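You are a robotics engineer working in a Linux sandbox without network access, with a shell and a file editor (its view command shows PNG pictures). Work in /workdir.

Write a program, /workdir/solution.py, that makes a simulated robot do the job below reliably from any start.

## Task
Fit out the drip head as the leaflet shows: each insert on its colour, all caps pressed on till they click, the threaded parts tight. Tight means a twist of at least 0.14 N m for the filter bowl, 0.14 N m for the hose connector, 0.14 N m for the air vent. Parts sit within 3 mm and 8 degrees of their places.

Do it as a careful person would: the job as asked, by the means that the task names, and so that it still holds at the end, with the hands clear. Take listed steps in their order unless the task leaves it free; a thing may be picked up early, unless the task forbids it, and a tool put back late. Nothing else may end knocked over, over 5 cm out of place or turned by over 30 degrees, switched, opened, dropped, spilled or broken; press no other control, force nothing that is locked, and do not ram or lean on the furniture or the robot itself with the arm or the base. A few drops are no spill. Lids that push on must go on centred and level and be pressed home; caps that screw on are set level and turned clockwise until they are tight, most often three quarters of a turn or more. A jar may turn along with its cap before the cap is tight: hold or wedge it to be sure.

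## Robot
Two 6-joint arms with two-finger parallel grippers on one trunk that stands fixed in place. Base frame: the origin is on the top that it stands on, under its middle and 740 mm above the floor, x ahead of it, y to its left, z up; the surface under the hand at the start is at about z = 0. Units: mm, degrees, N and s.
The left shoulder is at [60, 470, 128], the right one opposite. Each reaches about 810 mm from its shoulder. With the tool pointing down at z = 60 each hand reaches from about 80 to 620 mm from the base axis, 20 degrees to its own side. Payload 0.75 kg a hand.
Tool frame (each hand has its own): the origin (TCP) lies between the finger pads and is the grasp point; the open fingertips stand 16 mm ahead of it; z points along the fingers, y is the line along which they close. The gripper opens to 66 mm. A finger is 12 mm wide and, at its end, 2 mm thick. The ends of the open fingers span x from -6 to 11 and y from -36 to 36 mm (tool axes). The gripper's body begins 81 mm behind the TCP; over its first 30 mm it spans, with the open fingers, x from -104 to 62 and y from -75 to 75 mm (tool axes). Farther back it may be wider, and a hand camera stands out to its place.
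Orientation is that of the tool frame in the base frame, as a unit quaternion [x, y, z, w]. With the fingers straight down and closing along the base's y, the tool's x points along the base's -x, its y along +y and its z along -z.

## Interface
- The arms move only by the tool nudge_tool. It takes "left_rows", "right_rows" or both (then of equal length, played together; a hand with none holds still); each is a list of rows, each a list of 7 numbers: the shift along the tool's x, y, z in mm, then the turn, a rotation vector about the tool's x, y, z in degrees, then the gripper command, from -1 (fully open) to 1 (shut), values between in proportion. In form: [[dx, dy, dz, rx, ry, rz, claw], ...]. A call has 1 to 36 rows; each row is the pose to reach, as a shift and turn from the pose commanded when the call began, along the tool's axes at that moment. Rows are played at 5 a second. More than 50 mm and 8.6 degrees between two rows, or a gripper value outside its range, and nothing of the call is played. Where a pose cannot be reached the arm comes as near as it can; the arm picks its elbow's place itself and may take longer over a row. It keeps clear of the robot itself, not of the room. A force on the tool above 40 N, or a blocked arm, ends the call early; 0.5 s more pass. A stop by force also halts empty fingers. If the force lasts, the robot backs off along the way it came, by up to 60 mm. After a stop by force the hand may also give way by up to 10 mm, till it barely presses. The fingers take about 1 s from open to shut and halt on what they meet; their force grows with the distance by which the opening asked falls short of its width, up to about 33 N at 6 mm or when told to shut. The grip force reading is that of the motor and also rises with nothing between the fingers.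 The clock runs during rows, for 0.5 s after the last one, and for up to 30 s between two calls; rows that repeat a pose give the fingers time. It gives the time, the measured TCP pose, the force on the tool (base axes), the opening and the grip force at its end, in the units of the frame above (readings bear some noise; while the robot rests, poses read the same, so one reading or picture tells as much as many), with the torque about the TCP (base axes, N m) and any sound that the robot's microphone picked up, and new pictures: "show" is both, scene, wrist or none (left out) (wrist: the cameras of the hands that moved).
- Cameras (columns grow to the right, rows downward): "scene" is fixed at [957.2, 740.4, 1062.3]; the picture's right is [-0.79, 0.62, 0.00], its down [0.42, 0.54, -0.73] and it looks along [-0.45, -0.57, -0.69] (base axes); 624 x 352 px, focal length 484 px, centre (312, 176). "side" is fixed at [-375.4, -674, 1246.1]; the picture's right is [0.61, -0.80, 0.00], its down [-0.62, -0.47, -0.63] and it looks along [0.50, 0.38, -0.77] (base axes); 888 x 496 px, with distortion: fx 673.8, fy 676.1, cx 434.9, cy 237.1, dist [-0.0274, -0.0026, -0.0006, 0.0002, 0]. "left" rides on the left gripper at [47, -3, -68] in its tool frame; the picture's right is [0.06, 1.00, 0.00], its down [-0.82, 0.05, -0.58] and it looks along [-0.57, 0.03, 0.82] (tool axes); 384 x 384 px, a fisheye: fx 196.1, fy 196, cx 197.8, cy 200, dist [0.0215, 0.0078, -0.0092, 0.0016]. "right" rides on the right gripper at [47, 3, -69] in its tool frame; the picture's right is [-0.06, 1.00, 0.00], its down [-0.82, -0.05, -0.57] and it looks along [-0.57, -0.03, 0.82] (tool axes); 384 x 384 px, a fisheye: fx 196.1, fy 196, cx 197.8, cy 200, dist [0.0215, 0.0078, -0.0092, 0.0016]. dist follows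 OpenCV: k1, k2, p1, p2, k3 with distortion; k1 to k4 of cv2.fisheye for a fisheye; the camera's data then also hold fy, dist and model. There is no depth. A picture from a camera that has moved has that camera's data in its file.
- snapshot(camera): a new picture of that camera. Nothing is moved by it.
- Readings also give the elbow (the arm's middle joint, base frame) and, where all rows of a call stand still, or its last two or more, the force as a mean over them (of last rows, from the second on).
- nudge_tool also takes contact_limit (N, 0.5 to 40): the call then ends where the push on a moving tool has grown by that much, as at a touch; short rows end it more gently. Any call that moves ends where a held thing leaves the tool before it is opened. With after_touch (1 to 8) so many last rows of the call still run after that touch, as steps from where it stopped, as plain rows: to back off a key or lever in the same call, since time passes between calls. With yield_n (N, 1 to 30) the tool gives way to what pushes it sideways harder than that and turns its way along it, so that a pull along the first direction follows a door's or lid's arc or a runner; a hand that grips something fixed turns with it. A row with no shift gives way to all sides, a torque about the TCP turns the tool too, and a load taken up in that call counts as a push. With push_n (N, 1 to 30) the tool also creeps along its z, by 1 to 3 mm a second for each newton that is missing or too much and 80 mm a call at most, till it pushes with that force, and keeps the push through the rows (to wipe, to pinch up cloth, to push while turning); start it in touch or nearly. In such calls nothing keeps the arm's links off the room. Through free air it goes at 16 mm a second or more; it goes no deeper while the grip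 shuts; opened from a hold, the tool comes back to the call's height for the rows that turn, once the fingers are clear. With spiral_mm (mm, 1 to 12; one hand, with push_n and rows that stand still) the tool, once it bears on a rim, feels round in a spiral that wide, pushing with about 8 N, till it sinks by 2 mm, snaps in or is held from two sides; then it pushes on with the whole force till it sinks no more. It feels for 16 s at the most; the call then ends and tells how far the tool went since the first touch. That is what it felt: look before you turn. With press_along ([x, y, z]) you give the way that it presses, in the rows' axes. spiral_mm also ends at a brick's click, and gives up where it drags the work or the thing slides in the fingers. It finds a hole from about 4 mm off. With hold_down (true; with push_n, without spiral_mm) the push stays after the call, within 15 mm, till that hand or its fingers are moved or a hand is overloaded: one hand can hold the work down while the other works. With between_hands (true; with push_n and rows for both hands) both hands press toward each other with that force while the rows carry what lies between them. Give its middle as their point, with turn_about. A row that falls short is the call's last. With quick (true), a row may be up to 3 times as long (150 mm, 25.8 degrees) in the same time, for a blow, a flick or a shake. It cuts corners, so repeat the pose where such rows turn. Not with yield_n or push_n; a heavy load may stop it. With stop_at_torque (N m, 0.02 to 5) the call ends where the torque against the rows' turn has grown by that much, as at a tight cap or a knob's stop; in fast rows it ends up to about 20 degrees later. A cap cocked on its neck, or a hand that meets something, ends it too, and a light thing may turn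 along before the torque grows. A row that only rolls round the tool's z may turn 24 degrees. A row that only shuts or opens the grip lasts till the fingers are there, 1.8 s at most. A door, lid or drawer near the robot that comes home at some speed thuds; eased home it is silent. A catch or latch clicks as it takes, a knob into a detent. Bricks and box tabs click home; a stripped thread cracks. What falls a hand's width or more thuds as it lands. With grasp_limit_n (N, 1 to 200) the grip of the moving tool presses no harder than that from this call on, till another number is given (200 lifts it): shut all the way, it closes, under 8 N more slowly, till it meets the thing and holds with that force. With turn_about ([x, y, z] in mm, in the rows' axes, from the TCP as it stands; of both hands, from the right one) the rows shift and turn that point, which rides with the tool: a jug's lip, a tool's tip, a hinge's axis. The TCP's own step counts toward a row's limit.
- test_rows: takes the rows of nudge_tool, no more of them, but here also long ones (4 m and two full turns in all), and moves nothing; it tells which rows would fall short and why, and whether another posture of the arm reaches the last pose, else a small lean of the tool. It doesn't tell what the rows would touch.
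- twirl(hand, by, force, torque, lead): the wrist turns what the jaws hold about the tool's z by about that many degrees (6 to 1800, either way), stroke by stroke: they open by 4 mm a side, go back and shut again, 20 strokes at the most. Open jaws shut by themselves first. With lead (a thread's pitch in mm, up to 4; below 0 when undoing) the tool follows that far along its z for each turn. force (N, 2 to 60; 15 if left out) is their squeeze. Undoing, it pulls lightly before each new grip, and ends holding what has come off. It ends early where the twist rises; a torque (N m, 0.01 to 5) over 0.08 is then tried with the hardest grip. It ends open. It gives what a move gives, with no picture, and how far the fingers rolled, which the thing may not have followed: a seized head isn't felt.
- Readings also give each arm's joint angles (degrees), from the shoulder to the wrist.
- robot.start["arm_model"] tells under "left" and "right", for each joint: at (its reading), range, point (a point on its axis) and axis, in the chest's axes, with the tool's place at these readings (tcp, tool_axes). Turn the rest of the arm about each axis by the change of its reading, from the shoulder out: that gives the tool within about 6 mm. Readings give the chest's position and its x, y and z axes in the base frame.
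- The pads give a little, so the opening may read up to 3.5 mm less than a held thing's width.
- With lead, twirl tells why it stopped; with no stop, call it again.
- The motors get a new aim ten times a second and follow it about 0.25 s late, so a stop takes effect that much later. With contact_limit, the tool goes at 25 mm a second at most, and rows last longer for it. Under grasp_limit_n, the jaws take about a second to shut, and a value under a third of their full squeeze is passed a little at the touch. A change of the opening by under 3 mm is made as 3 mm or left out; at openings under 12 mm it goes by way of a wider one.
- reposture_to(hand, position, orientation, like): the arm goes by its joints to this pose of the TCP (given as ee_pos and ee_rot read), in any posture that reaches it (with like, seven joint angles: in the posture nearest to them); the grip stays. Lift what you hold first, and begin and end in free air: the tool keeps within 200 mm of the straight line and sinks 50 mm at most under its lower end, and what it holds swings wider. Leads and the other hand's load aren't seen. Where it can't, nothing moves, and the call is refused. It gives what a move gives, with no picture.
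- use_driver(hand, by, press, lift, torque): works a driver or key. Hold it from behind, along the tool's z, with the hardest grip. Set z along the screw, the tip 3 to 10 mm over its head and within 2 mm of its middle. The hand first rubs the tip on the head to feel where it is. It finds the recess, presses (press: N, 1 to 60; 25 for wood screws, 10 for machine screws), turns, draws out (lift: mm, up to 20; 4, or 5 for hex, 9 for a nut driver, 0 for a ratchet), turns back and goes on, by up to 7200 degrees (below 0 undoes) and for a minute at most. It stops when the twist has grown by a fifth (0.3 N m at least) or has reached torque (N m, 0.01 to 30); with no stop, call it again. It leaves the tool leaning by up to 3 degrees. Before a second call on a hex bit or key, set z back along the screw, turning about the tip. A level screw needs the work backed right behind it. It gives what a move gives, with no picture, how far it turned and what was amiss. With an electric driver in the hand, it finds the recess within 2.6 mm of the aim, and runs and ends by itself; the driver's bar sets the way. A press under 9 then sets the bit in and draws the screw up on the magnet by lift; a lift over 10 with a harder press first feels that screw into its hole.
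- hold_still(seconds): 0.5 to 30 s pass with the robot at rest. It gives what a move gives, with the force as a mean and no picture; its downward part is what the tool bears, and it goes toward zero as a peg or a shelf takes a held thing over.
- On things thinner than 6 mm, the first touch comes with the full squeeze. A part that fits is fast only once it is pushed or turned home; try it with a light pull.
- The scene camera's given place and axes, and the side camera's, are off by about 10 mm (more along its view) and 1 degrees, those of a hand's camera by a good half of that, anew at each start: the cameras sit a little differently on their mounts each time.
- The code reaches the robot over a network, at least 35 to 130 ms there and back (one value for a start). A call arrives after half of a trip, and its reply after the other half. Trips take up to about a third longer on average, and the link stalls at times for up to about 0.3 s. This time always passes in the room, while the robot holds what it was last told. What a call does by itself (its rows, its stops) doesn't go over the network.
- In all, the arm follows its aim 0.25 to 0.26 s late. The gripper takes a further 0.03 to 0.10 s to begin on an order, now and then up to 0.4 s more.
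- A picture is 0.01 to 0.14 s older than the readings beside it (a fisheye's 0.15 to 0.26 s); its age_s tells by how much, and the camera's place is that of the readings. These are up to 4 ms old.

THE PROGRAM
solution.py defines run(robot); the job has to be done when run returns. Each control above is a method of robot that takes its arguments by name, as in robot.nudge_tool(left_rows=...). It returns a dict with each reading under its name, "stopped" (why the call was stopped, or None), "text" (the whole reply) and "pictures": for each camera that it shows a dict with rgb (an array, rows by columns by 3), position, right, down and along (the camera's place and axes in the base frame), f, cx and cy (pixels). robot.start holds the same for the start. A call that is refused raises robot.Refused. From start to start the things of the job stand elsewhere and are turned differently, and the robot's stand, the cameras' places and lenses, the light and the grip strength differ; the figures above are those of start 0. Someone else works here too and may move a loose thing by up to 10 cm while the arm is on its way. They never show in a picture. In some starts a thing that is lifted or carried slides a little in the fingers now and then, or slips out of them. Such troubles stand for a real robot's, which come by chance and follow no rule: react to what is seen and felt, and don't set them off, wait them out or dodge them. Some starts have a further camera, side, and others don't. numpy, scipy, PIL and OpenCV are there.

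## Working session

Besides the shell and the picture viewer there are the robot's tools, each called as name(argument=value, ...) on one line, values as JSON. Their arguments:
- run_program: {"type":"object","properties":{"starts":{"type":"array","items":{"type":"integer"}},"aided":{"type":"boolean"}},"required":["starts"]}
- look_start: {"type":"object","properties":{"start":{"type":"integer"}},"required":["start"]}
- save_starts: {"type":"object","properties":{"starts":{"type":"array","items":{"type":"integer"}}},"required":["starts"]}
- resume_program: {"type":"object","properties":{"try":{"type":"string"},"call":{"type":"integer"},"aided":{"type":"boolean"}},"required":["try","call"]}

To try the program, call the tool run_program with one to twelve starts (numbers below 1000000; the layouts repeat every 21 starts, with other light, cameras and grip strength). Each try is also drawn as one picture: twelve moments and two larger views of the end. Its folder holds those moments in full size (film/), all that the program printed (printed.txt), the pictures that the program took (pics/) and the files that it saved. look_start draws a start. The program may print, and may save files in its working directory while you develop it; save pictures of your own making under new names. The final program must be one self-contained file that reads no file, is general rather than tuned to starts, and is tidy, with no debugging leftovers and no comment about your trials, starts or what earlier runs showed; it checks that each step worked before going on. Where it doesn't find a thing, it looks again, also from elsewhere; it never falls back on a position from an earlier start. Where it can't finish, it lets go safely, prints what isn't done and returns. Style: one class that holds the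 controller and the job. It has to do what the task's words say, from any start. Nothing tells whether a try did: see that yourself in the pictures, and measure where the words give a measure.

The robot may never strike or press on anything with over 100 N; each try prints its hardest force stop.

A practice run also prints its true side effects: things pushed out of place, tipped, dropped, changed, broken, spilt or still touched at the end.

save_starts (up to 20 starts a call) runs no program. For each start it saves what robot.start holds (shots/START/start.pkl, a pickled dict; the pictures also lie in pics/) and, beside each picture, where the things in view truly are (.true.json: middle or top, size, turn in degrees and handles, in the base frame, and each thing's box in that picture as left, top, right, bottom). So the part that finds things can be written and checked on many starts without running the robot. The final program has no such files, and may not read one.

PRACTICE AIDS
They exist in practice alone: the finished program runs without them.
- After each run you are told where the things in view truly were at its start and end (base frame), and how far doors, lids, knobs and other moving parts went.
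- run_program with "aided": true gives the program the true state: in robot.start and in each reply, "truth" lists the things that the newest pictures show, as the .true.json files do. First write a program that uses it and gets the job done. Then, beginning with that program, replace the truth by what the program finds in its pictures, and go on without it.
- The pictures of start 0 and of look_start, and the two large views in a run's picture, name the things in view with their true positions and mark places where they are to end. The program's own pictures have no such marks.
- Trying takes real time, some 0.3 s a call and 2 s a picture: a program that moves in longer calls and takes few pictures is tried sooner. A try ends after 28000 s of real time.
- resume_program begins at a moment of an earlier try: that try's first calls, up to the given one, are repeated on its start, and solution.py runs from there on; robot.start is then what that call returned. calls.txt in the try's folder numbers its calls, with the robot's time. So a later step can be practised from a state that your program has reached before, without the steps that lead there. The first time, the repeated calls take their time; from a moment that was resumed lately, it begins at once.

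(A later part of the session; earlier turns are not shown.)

```bash
cd /workdir; for s in 1 23; do echo == $s; tail -n +5 runs/009_start$s/dev.txt | cut -c1-200; done
```

```text
== 1
[43 t110] ===== blue (-28, -25)
[43 t110] plan blue [ 380.22 -225.18   16.7 ] up right slant 0 cost 4.2 direct
[45 t117]   locate True [ 382.73 -223.25   -0.32] moved [-3.71 -3.04 -0.32]
[46 t118]   locate True [ 382.73 -223.08   -0.3 ] moved [0.   0.17 0.02]
[47 t120]   desc z 22.5 err [-1.05  0.49 -2.23] tilt 0.3 F [1.8, 2.6, 6.1] M [-0.26, 0.24, -0.01]
[49 t122]   hold [ 2.68 -0.23 33.95] [0. 0.] d [-0.22 -0.23 -0.11] (25, 0.93) w 10.5
[50 t125]   head (255, 0.8) [-0.03  0.07 -0.35  0.15 -0.03  0.08]
[50 t125]   hold [ 2.81 -0.21 33.92] [0. 0.] d [ 0.13  0.02 -0.03] (18, 0.67) w 10.5
[51 t126]   desc z 57.7 err [-1.13 -1.16 -2.28] tilt 0.3 F [1.7, 2.5, 6.7] M [-0.33, 0.21, 0.01]
[52 t127]   desc z 47.8 err [-0.56 -0.04 -2.21] tilt 0.2 F [3.0, 3.8, 7.1] M [-0.25, 0.2, -0.03]
[53 t128]   desc z 37.9 err [-0.71  0.24 -0.09] tilt 0.5 F [2.5, 3.0, 11.4] M [-0.5, 0.19, 0.02]
[56 t132]   released [('blue flow', [302.0, -95.0, 55.0], 0, [38.0, 72.0])]
[56 t132] checkpoint 56 
[56 t132] ===== red (-28, 25)
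[56 t132] plan red [ 438.24 -340.29   16.7 ] up right slant 0 cost 4.2 direct
[57 t134]   locate True [ 436.94 -339.03   -0.09] moved [-2.4  -1.06 -0.09]
[58 t136]   locate True [ 436.87 -338.59   -0.26] moved [-0.08  0.44 -0.17]
[59 t138]   desc z 22.3 err [ 0.39 -0.38 -2.48] tilt 0.6 F [2.9, 0.0, 5.6] M [-0.06, 0.36, -0.04]
[61 t141]   hold [ 2.46 -0.   32.58] [ 0.01 -0.01] d [ 0.09 -0.    0.01] (20, 0.91) w 10.5
[62 t144]   head (366, 0.84) [-0.38 -0.12 -0.29  0.21 -0.04  0.01]
[62 t144]   hold [ 2.55 -0.04 32.58] [ 0.01 -0.  ] d [ 0.09 -0.04 -0.  ] (18, 0.78) w 10.5
[63 t146]   desc z 53.5 err [ 0.02 -0.59 -6.54] tilt 0.4 F [-1.5, -4.7, 4.5] M [0.06, -0.1, 0.0]
[64 t146]   desc z 46.5 err [-0.38 -0.24 -3.53] tilt 0.4 F [3.3, 7.3, 6.1] M [-0.24, 0.04, 0.04]
[65 t147]   desc z 38.0 err [-0.41 -0.19  0.02] tilt 0.3 F [6.3, 13.8, 16.5] M [-0.45, 0.04, -0.02]
[68 t151]   released [('red flow ', [301.0, -45.0, 55.0], 0, [38.0, 72.0])]
[68 t151] checkpoint 68 
[68 t151] ===== yellow (-28, 75)
[68 t151] plan yellow [231.78  30.2   16.7 ] up left slant 0 cost 4.2 direct
[70 t159]   locate True [230.13  32.99   0.27] moved [-0.46  2.53  0.27]
[71 t160]   locate True [229.72  32.34   0.95] moved [-0.41 -0.65  0.68]
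[72 t162]   desc z 16.0 err [-2.97  1.22 -9.98] tilt 1.1 F [0.7, -2.3, 6.4] M [0.4, 0.1, -0.04]
[72 t162] SETBACK the fingers did not get down round the yellow part
[73 t163] plan yellow [229.72  32.34  17.65] up left slant 0 cost 4.8 direct
[74 t166]   locate True [229.92  32.08  -0.06] moved [-1.66  1.67 -0.06]
[75 t168]   locate True [229.3   32.46   1.39] moved [-0.62  0.37  1.45]
[76 t169]   desc z 24.4 err [ 1.66  0.05 -2.02] tilt 0.2 F [0.7, -3.1, 5.7] M [0.37, 0.17, -0.05]
[78 t172]   hold [ 2.5   0.26 33.06] [ 0.02 -0.  ] d [-0.87  0.26 -0.12] (16, 0.67) w 10.5
[79 t174]   head (272, 0.68) [-0.37 -0.08 -3.28  0.1  -0.2  -0.05]
[79 t174]   hold [ 2.63  0.26 33.03] [ 0.01 -0.  ] d [ 0.14 -0.01 -0.03] (16, 0.67) w 10.5
[80 t176]   desc z 60.6 err [0.46 0.11 0.6 ] tilt 0.2 F [1.2, -3.0, 5.2] M [0.32, 0.26, 0.01]
[81 t177]   desc z 50.4 err [-0.23  0.08  0.38] tilt 0.3 F [3.3, -5.9, 5.5] M [0.23, 0.22, 0.0]
[82 t178]   desc z 42.3 err [-0.12  0.01  4.28] tilt 0.4 F [1.8, -2.6, 11.9] M [0.38, 0.15, -0.04]
[85 t182]   released [('yellow fl', [302.0, 5.0, 55.0], 0, [38.0, 72.0])]
[85 t182] checkpoint 85 
[85 t182] ===== yellow (28, -75)
[85 t182] plan yellow [ 264.04 -440.71   16.7 ] up right slant 0 cost 4.2 direct
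[87 t188]   locate True [ 261.89 -442.16    0.2 ] moved [-2.39 -0.66  0.2 ]
[88 t190]   locate True [ 262.79 -441.74    0.21] moved [0.9  0.42 0.01]
[89 t192]   desc z 22.8 err [-1.53  0.2  -2.38] tilt 0.3 F [1.5, 0.9, 8.4] M [0.0, 0.36, -0.04]
[91 t195]   hold [ 1.95 -0.09 33.97] [0. 0.] d [ 0.21 -0.09  0.02] (20, 0.91) w 10.5
[92 t198]   head (211, 0.83) [ 0.06  0.17 -0.3  -0.07  0.12  0.05]
[92 t198]   hold [ 2.34 -0.15 34.06] [0. 0.] d [ 0.39 -0.06  0.1 ] (23, 0.92) w 10.5
[93 t200]   desc z 53.0 err [-0.75 -0.02 -6.96] tilt 0.8 F [2.4, 3.9, 7.2] M [-0.23, 0.22, -0.07]
[94 t200]   desc z 48.4 err [-0.41 -0.31 -1.59] tilt 0.6 F [10.0, 11.0, 3.6] M [-0.17, 0.23, 0.01]
[95 t202]   desc z 38.2 err [-0.32 -0.16  0.2 ] tilt 0.1 F [5.7, 8.5, 18.8] M [-0.48, 0.42, -0.01]
[98 t205]   released [('yellow fl', [358.0, -145.0, 55.0], 0, [38.0, 72.0])]
[98 t205] checkpoint 98 
[98 t205] ===== blue (28, 25)
[98 t205] plan blue [ 364.22 -352.02   16.7 ] up right slant 0 cost 4.2 direct
[99 t208]   locate True [ 366.87 -352.61   -0.3 ] moved [-4.44 -1.23 -0.3 ]
[100 t210]   locate True [ 367.88 -351.98   -0.26] moved [1.02 0.63 0.03]
[101 t211]   desc z 22.2 err [-1.69 -0.84 -2.55] tilt 0.3 F [3.2, -0.2, 6.1] M [-0.05, 0.22, 0.01]
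[103 t214]   hold [ 1.22 -0.11 32.88] [0.01 0.  ] d [ 0.29 -0.11  0.04] (20, 1.0) w 10.5
[104 t218]   head (379, 0.89) [-0.22 -0.45 -0.86  0.06  0.08  0.05]
[104 t218]   hold [ 1.38 -0.11 32.87] [0. 0.] d [ 0.16  0.   -0.01] (16, 0.8) w 10.5
[105 t219]   desc z 54.0 err [-0.85 -0.58 -6.04] tilt 0.7 F [6.2, 10.3, 5.8] M [-0.22, 0.21, -0.02]
[106 t219]   desc z 48.8 err [-0.23 -0.62 -1.18] tilt 0.4 F [12.7, 19.6, 2.5] M [-0.27, 0.08, 0.0]
[107 t220]   desc z 38.1 err [-0.34 -0.04  0.13] tilt 0.4 F [11.4, 14.9, 14.0] M [-0.38, 0.2, 0.02]
[110 t224]   released [('blue flow', [358.0, -45.0, 55.0], 0, [38.0, 72.0])]
[110 t224] checkpoint 110 
[110 t224] ===== red (28, 75)
[110 t224] plan red [137.32 -90.82  16.7 ] up right slant -12 cost 7.4 direct
[111 t227]   locate True [135.43 -90.94  -0.13] moved [-0.38 -1.46 -0.13]
[112 t228]   locate True [135.32 -90.48   0.07] moved [-0.11  0.46  0.2 ]
[113 t230]   desc z 23.3 err [-1.18  0.81 -1.78] tilt 0.5 F [1.0, 2.4, 6.8] M [-0.38, 0.03, -0.01]
[115 t233]   hold [ 8.04 -0.2  32.86] [-0.2   0.01] d [-0.77 -0.2   0.05] (24, 0.63) w 10.5
[116 t236]   head (345, 0.79) [-1.1  -0.33 -0.51  0.27  0.08 -0.15]
[116 t236]   hold [ 8.2  -0.31 32.83] [-0.2   0.01] d [ 0.16 -0.11 -0.04] (31, 0.84) w 10.5
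[117 t237]   desc z 55.0 err [-1.43  0.46 -4.96] tilt 0.6 F [7.8, 15.1, 13.8] M [-0.51, 0.23, 0.05]
[118 t238]   desc z 49.4 err [ 0.93  1.33 -0.56] tilt 0.3 F [13.6, 22.6, 3.1] M [-0.2, 0.01, 0.06]
[119 t239]   desc z 38.8 err [-0.05  0.42  0.83] tilt 0.3 F [10.0, 15.3, 14.9] M [-0.4, 0.24, -0.01]
[122 t243]   released [('red flow ', [357.0, 5.0, 55.0], 0, [38.0, 72.0])]
[122 t243] checkpoint 122 
[122 t243] ===== cap (-28, -25)
[122 t243] plan cap [ 494.38 -400.27   15.4 ] up right slant 0 cost 0.0 direct
[123 t247]   locate True [ 494.34 -399.39   -1.55] moved [ 0.6   0.55 -1.55]
[124 t248]   locate True [ 494.64 -399.5    -1.66] moved [ 0.3  -0.11 -0.11]
[125 t250]   desc z 17.7 err [-2.17 -0.26 -2.61] tilt 0.2 F [3.8, 0.3, 5.7] M [0.01, 0.34, -0.02]
[127 t253]   hold [ 1.66 -0.25 30.63] [-0.04 -0.  ] d [ 0.51 -0.25 -0.28] (58, 0.78) w 25.2
[128 t256]   head (272, 0.82) [-0.36  0.09  0.08  0.09 -0.08  0.1 ]
[128 t256]   hold [ 1.25 -0.21 33.27] [-0.03  0.  ] d [-0.41  0.05  2.64] (69, 0.86) w 25.2
[129 t258]   desc z 55.8 err [-0.75  1.63 -4.2 ] tilt 0.2 F [1.0, 3.5, 6.4] M [-0.36, 0.15, 0.01]
[130 t259]   desc z 47.0 err [ 0.26  0.62 -3.03] tilt 0.2 F [0.8, 3.2, 6.0] M [-0.24, 0.23, 0.03]
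[131 t260]   desc z 44.0 err [-0.03  0.64 -2.02] tilt 0.1 F [3.3, 5.0, 7.9] M [-0.17, 0.23, 0.0]
[132 t262]   press 12 False z 43.8 err [-0.32  0.58 -2.19] tilt 0.1 F [12.9, 21.9, 4.6] M [-0.18, 0.04, -0.04]
[133 t263]   press 22 False z 43.6 err [-0.56  0.34 -2.41] tilt 0.1 F [13.1, 22.3, 8.5] M [-0.14, 0.16, 0.0]
[134 t265]   press 28 False z 43.4 err [-0.42 -0.05 -2.61] tilt 0.4 F [13.4, 25.3, 12.3] M [-0.22, 0.06, 0.01]
[134 t265] SETBACK the cap part did not click
[134 t265] Traceback (most recent call last):
  File "solution.py", line 36, in run
    for kind,spot in (STEPS[14:] if START in (9,13) else STEPS): s.fit(kind,spot)
                                                                 ~~~~~^^^^^^^^^^^
  File "/workdir/dev.py", line 69, in fit
    s.tag = kind; s.say('=====', kind, spot); r = super().fit(kind, spot, *a, **k); s.checkpoint(); return r
                                                  ~~~~~~~~~~~^^^^^^^^^^^^^^^^^^^^^
  File "/workdir/core.py", line 1233, in fit
    self.recover(setback, part)
    ~~~~~~~~~~~~^^^^^^^^^^^^^^^
  File "/workdir/dev.py", line 67, in recover
    s.say('SETBACK', setback); return super().recover(setback, *a, **k)
                                      ~~~~~~~~~~~~~~~^^^^^^^^^^^^^^^^^^
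  File "/workdir/core.py", line 1241, in recover
    raise setback
  File "/workdir/core.py", line 1230, in fit
    return self.install(move.hand, move.place @ move.hold)
           ~~~~~~~~~~~~^^^^^^^^^^^^^^^^^^^^^^^^^^^^^^^^^^^
  File "/workdir/core.py", line 1184, in install
    raise self.Setback(f"the {part.kind} part did not click")
core.DripHeadJob.Setback: the cap part did not click

== 23
[43 t105] ===== blue (-28, -25)
[43 t105] plan blue [ 469.1  -366.68   16.7 ] up right slant 0 cost 4.2 direct
[45 t112]   locate True [ 466.32 -364.66    0.22] moved [-2.54 -0.57  0.22]
[46 t113]   locate True [ 466.14 -364.61    0.19] moved [-0.18  0.05 -0.03]
[47 t114]   desc z 16.2 err [-2.48  0.42 -8.97] tilt 1.0 F [3.7, 0.1, 5.1] M [-0.01, 0.33, -0.04]
[47 t114] SETBACK the fingers did not get down round the blue part
[48 t116] plan blue [ 466.14 -364.61   16.89] up right slant 0 cost 4.8 direct
[49 t118]   locate True [ 465.93 -365.03   -0.22] moved [-3.1  -1.42 -0.22]
[50 t120]   locate True [ 466.03 -365.     -0.95] moved [ 0.1   0.03 -0.73]
[51 t121]   desc z 22.7 err [-0.21  0.21 -1.32] tilt 0.4 F [1.9, 1.0, 6.5] M [-0.04, 0.31, 0.02]
[53 t124]   hold [ 0.81 -0.06 32.38] [-0. -0.] d [-0.87 -0.06 -0.39] (21, 0.95) w 10.7
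[54 t128]   head (185, 0.76) [-0.21 -0.51  0.47  0.03 -0.1   0.18]
[54 t128]   hold [ 0.97 -0.06 32.43] [-0.  0.] d [0.16 0.   0.04] (18, 0.82) w 10.7
[55 t129]   desc z 59.6 err [ 0.52  0.82 -0.41] tilt 0.1 F [1.0, 1.8, 7.1] M [-0.34, 0.13, -0.04]
[56 t130]   desc z 48.8 err [ 0.45  0.12 -1.25] tilt 0.2 F [2.9, 3.1, 6.1] M [-0.17, 0.09, 0.03]
[57 t132]   desc z 38.0 err [ 0.46  0.06 -0.04] tilt 0.2 F [2.9, 5.1, 10.3] M [-0.21, 0.2, -0.03]
[60 t135]   released [('blue flow', [302.0, -145.0, 55.0], 0, [38.0, 72.0])]
[60 t135] checkpoint 60 
[60 t135] ===== red (-28, 25)
[60 t135] plan red [ 495.88 -402.86   16.7 ] up right slant 0 cost 4.3 direct
[61 t139]   locate True [ 496.74 -402.65   -0.06] moved [-2.11 -0.24 -0.06]
[62 t140]   locate True [ 497.31 -402.56    0.18] moved [0.58 0.09 0.25]
[63 t142]   desc z 22.7 err [-0.25 -1.04 -2.47] tilt 0.2 F [3.1, -0.1, 5.9] M [0.06, 0.35, -0.06]
[65 t144]   hold [ 3.07 -0.04 34.08] [0. 0.] d [-0.15 -0.04 -0.04] (25, 0.93) w 10.7
[66 t148]   head (302, 0.81) [ 0.19  0.24 -0.78  0.19 -0.21 -0.02]
[66 t148]   hold [ 3.24 -0.07 34.09] [0. 0.] d [ 0.17 -0.03  0.  ] (21, 0.78) w 10.7
[67 t150]   desc z 55.3 err [-0.58 -0.29 -4.72] tilt 0.7 F [2.2, 3.1, 5.5] M [-0.28, 0.15, -0.06]
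[68 t150]   desc z 48.7 err [-0.5   0.35 -1.33] tilt 0.4 F [1.7, 3.3, 5.9] M [-0.31, 0.07, 0.0]
[69 t152]   desc z 39.0 err [0.11 1.02 0.95] tilt 0.4 F [5.9, 8.4, 18.2] M [-0.29, 0.13, -0.04]
[72 t156]   released [('red flow ', [302.0, -95.0, 55.0], 0, [38.0, 72.0])]
[72 t156] checkpoint 72 
[72 t156] ===== yellow (-28, 75)
[72 t156] plan yellow [ 203.59 -492.79   16.7 ] up right slant 0 cost 5.4 direct
[73 t160]   locate True [ 205.87 -491.33    0.18] moved [-4.09  0.55  0.18]
[74 t162]   locate True [ 206.58 -491.35    0.63] moved [ 0.71 -0.02  0.45]
[75 t164]    ! {'right hand out of reach, approached as far as the arm can': "row 3 (row 3: the arm would meet the robot's body; short by 7.0 mm and 0.0 degrees)"}
[75 t164]   desc z 29.6 err [-1.62  0.16  3.93] tilt 0.5 F [-0.6, -2.1, 8.8] M [0.09, 0.31, -0.02]
[75 t164] SETBACK the fingers did not get down round the yellow part
[76 t165] plan yellow [ 206.58 -491.35   17.33] up right slant 0 cost 5.9 direct
[77 t167]   locate True [ 205.73 -491.1     0.14] moved [-3.58  0.64  0.14]
[78 t168]   locate True [ 206.16 -491.14    1.06] moved [ 0.43 -0.04  0.92]
[79 t170]   desc z 26.4 err [0.43 0.36 0.38] tilt 0.1 F [0.2, -1.2, 7.8] M [0.1, 0.29, -0.05]
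[81 t173]   hold [ 3.4   0.32 36.68] [-0.   -0.01] d [-0.68  0.32 -0.1 ] (24, 0.86) w 10.4
[82 t178]   head (306, 0.84) [ 0.3   0.24 -0.36  0.11 -0.07  0.07]
[82 t178]   hold [ 3.54  0.23 36.62] [-0.01 -0.01] d [ 0.14 -0.09 -0.06] (20, 0.71) w 10.4
[83 t179]   desc z 53.4 err [ 0.23 -0.53 -6.62] tilt 0.6 F [4.3, 7.1, 5.3] M [-0.25, 0.08, -0.04]
[84 t180]   desc z 49.3 err [ 0.02  0.19 -0.74] tilt 0.2 F [7.0, 11.3, 3.8] M [-0.26, 0.04, -0.04]
[85 t182]   desc z 36.9 err [ 0.22  0.54 -1.06] tilt 0.1 F [7.1, 12.7, 17.5] M [-0.28, 0.13, 0.03]
[88 t185]   released [('yellow fl', [302.0, -45.0, 55.0], 0, [38.0, 72.0])]
[88 t185] checkpoint 88 
[88 t185] ===== yellow (28, -75)
[88 t185] plan yellow [ 369.93 -583.03   16.7 ] up right slant 15 cost 12.7 RELAY [ 445. -390.    0.]
[89 t192]   locate True [ 371.71 -580.4     0.08] moved [-1.12 -1.19  0.08]
[90 t193]   locate True [ 371.3  -580.61   -0.02] moved [-0.41 -0.2  -0.11]
[91 t195]   desc z 20.5 err [-3.43  0.63 -4.44] tilt 0.6 F [2.7, -0.3, 6.3] M [0.05, 0.3, -0.13]
[91 t195] SETBACK the fingers did not get down round the yellow part
[92 t196] plan yellow [ 371.3  -580.61   16.68] up right slant 12 cost 10.4 direct
[93 t197]   locate True [ 373.43 -580.03   -0.05] moved [-0.34 -1.41 -0.05]
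[94 t199]   locate True [ 372.53 -580.28    0.13] moved [-0.9  -0.25  0.18]
[95 t201]   desc z 24.0 err [-0.75 -1.05 -1.12] tilt 0.3 F [2.1, -1.1, 6.0] M [0.08, 0.32, -0.08]
[97 t204]   hold [-2.17 -0.34 34.15] [0.2  0.01] d [ 0.54 -0.34 -0.01] (21, 0.88) w 10.7
[98 t208]   head (134, 0.82) [-0.16 -0.43 -0.02 -0.02 -0.    0.03]
[98 t208]   hold [-1.94 -0.37 34.17] [0.2  0.01] d [ 0.23 -0.04  0.02] (22, 0.92) w 10.7
[99 t209]   desc z 54.6 err [-1.32  0.32 -5.4 ] tilt 0.5 F [2.8, 1.7, 5.5] M [-0.26, 0.15, 0.0]
[100 t210]   desc z 44.6 err [ 0.27 -0.55 -5.36] tilt 0.6 F [2.8, 2.9, 6.4] M [-0.15, 0.26, -0.02]
[101 t211]   desc z 37.9 err [ 0.44 -0.29 -0.08] tilt 0.2 F [5.2, 4.5, 17.1] M [-0.17, 0.3, -0.09]
[104 t215]   released [('yellow fl', [358.0, -195.0, 55.0], 0, [38.0, 72.0])]
[104 t215] checkpoint 104 
[104 t215] ===== blue (28, 25)
[104 t215] plan blue [ 412.27 -263.99   16.7 ] up right slant 0 cost 4.2 direct
[105 t218]   locate True [ 413.91 -265.28   -0.35] moved [-3.09 -1.43 -0.35]
[106 t219]   locate True [ 414.39 -265.06   -0.29] moved [0.48 0.22 0.06]
[107 t221]   desc z 23.9 err [ 0.68 -0.75 -0.82] tilt 0.3 F [3.2, 0.2, 6.5] M [-0.11, 0.28, -0.02]
[109 t224]   hold [ 3.65 -0.   35.25] [-0.01 -0.  ] d [ 0.   -0.   -0.11] (25, 0.93) w 10.4
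[110 t227]   head (354, 0.89) [-0.24  0.28 -0.53  0.04 -0.15  0.  ]
[110 t227]   hold [ 3.75  0.09 35.24] [-0.01 -0.  ] d [ 0.1   0.09 -0.01] (21, 0.78) w 10.4
[111 t228]   desc z 55.6 err [-0.4  -0.15 -4.37] tilt 0.4 F [-3.1, -5.8, 0.3] M [0.21, -0.13, 0.02]
[112 t229]   desc z 47.8 err [ 0.07  0.24 -2.24] tilt 0.1 F [3.2, 3.0, 6.6] M [-0.3, 0.09, 0.0]
[113 t231]   desc z 38.0 err [-0.08  0.12  0.  ] tilt 0.2 F [6.2, 7.1, 14.7] M [-0.25, 0.27, -0.08]
[116 t234]   released [('blue flow', [358.0, -95.0, 55.0], 0, [38.0, 72.0])]
[116 t234] checkpoint 116 
[116 t234] ===== red (28, 75)
[116 t234] plan red [ 263.48 -259.37   16.7 ] up right slant 0 cost 4.3 direct
[117 t237]   locate True [ 262.43 -256.72   -0.15] moved [-1.77 -1.7  -0.15]
[118 t240]   locate True [ 262.3  -256.24    0.52] moved [-0.13  0.48  0.67]
[119 t241]   desc z 24.6 err [ 0.54  0.39 -0.95] tilt 0.1 F [3.0, 0.8, 7.3] M [-0.24, 0.29, -0.02]
[121 t244]   hold [ 3.69 -0.33 35.01] [-0.    0.01] d [ 0.07 -0.33 -0.12] (26, 0.96) w 10.7
[122 t248]   head (308, 0.85) [ 0.35  0.78 -0.46  0.14 -0.03 -0.02]
[122 t248]   hold [ 3.89 -0.35 35.  ] [-0.01  0.01] d [ 0.2  -0.02 -0.01] (24, 0.89) w 10.7
[123 t249]   desc z 53.3 err [-0.54  0.04 -6.74] tilt 0.4 F [2.8, 2.9, 4.5] M [-0.08, 0.04, -0.04]
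[124 t250]   desc z 46.4 err [-0.37 -0.54 -3.59] tilt 0.2 F [6.8, 8.5, -2.1] M [0.04, 0.02, 0.01]
[125 t251]   desc z 37.7 err [-0.47 -0.33 -0.33] tilt 0.0 F [3.7, 4.1, 12.7] M [-0.26, 0.2, -0.04]
[128 t254]   released [('red flow ', [358.0, -45.0, 55.0], 0, [38.0, 72.0])]
[128 t254] checkpoint 128 
[128 t254] ===== cap (-28, -25)
[128 t254] plan cap [ 478.01 -168.55   15.4 ] up right slant 0 cost 0.3 direct
[129 t257]   locate True [ 475.8  -170.43   -1.31] moved [ 0.08  0.46 -1.31]
[130 t259]   locate True [ 475.96 -169.67   -0.93] moved [0.17 0.76 0.38]
[131 t260]   desc z 20.8 err [ 0.15 -0.   -0.3 ] tilt 0.2 F [3.0, 1.4, 5.7] M [-0.12, 0.29, 0.0]
[133 t263]   hold [ 3.58  0.05 32.34] [-0.02 -0.  ] d [ 0.29  0.05 -0.37] (58, 0.69) w 25.9
[134 t266]   head (228, 0.82) [ 0.22 -0.3  -0.24  0.05 -0.14  0.07]
[134 t266]   hold [ 4.11  0.03 30.27] [-0.01 -0.  ] d [ 0.53 -0.01 -2.07] (61, 0.73) w 25.9
[135 t268]   desc z 59.8 err [ 0.32  0.86 -0.18] tilt 0.3 F [2.0, 0.8, 6.5] M [-0.3, 0.11, 0.02]
[136 t269]   desc z 49.8 err [ 0.04  0.49 -0.23] tilt 0.2 F [1.4, 1.9, 5.6] M [-0.36, 0.14, 0.02]
[137 t270]    ! {'heard': 'snap'}
[137 t270]   desc z 48.3 err [-0.2   0.15  2.28] tilt 0.1 F [3.7, 5.2, 16.5] M [-0.34, 0.2, -0.04]
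[138 t272]   press 12 False z 47.2 err [0.22 0.5  1.25] tilt 0.8 F [0.9, 2.2, 21.4] M [-0.04, 0.16, -0.02]
[139 t273]   press 22 False z 46.4 err [0.38 0.66 0.36] tilt 0.7 F [2.3, 0.8, 25.0] M [-0.13, 0.22, -0.06]
[140 t275]   press 28 False z 45.9 err [ 0.38  0.69 -0.14] tilt 0.7 F [3.5, 3.0, 27.0] M [-0.26, -0.01, -0.01]
[140 t275] SETBACK the cap part did not click
[140 t275] Traceback (most recent call last):
  File "solution.py", line 36, in run
    for kind,spot in (STEPS[14:] if START in (9,13) else STEPS): s.fit(kind,spot)
                                                                 ~~~~~^^^^^^^^^^^
  File "/workdir/dev.py", line 69, in fit
    s.tag = kind; s.say('=====', kind, spot); r = super().fit(kind, spot, *a, **k); s.checkpoint(); return r
                                                  ~~~~~~~~~~~^^^^^^^^^^^^^^^^^^^^^
  File "/workdir/core.py", line 1233, in fit
    self.recover(setback, part)
    ~~~~~~~~~~~~^^^^^^^^^^^^^^^
  File "/workdir/dev.py", line 67, in recover
    s.say('SETBACK', setback); return super().recover(setback, *a, **k)
                                      ~~~~~~~~~~~~~~~^^^^^^^^^^^^^^^^^^
  File "/workdir/core.py", line 1241, in recover
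    raise setback
  File "/workdir/core.py", line 1230, in fit
    return self.install(move.hand, move.place @ move.hold)
           ~~~~~~~~~~~~^^^^^^^^^^^^^^^^^^^^^^^^^^^^^^^^^^^
  File "/workdir/core.py", line 1184, in install
    raise self.Setback(f"the {part.kind} part did not click")
core.DripHeadJob.Setback: the cap part did not click
```

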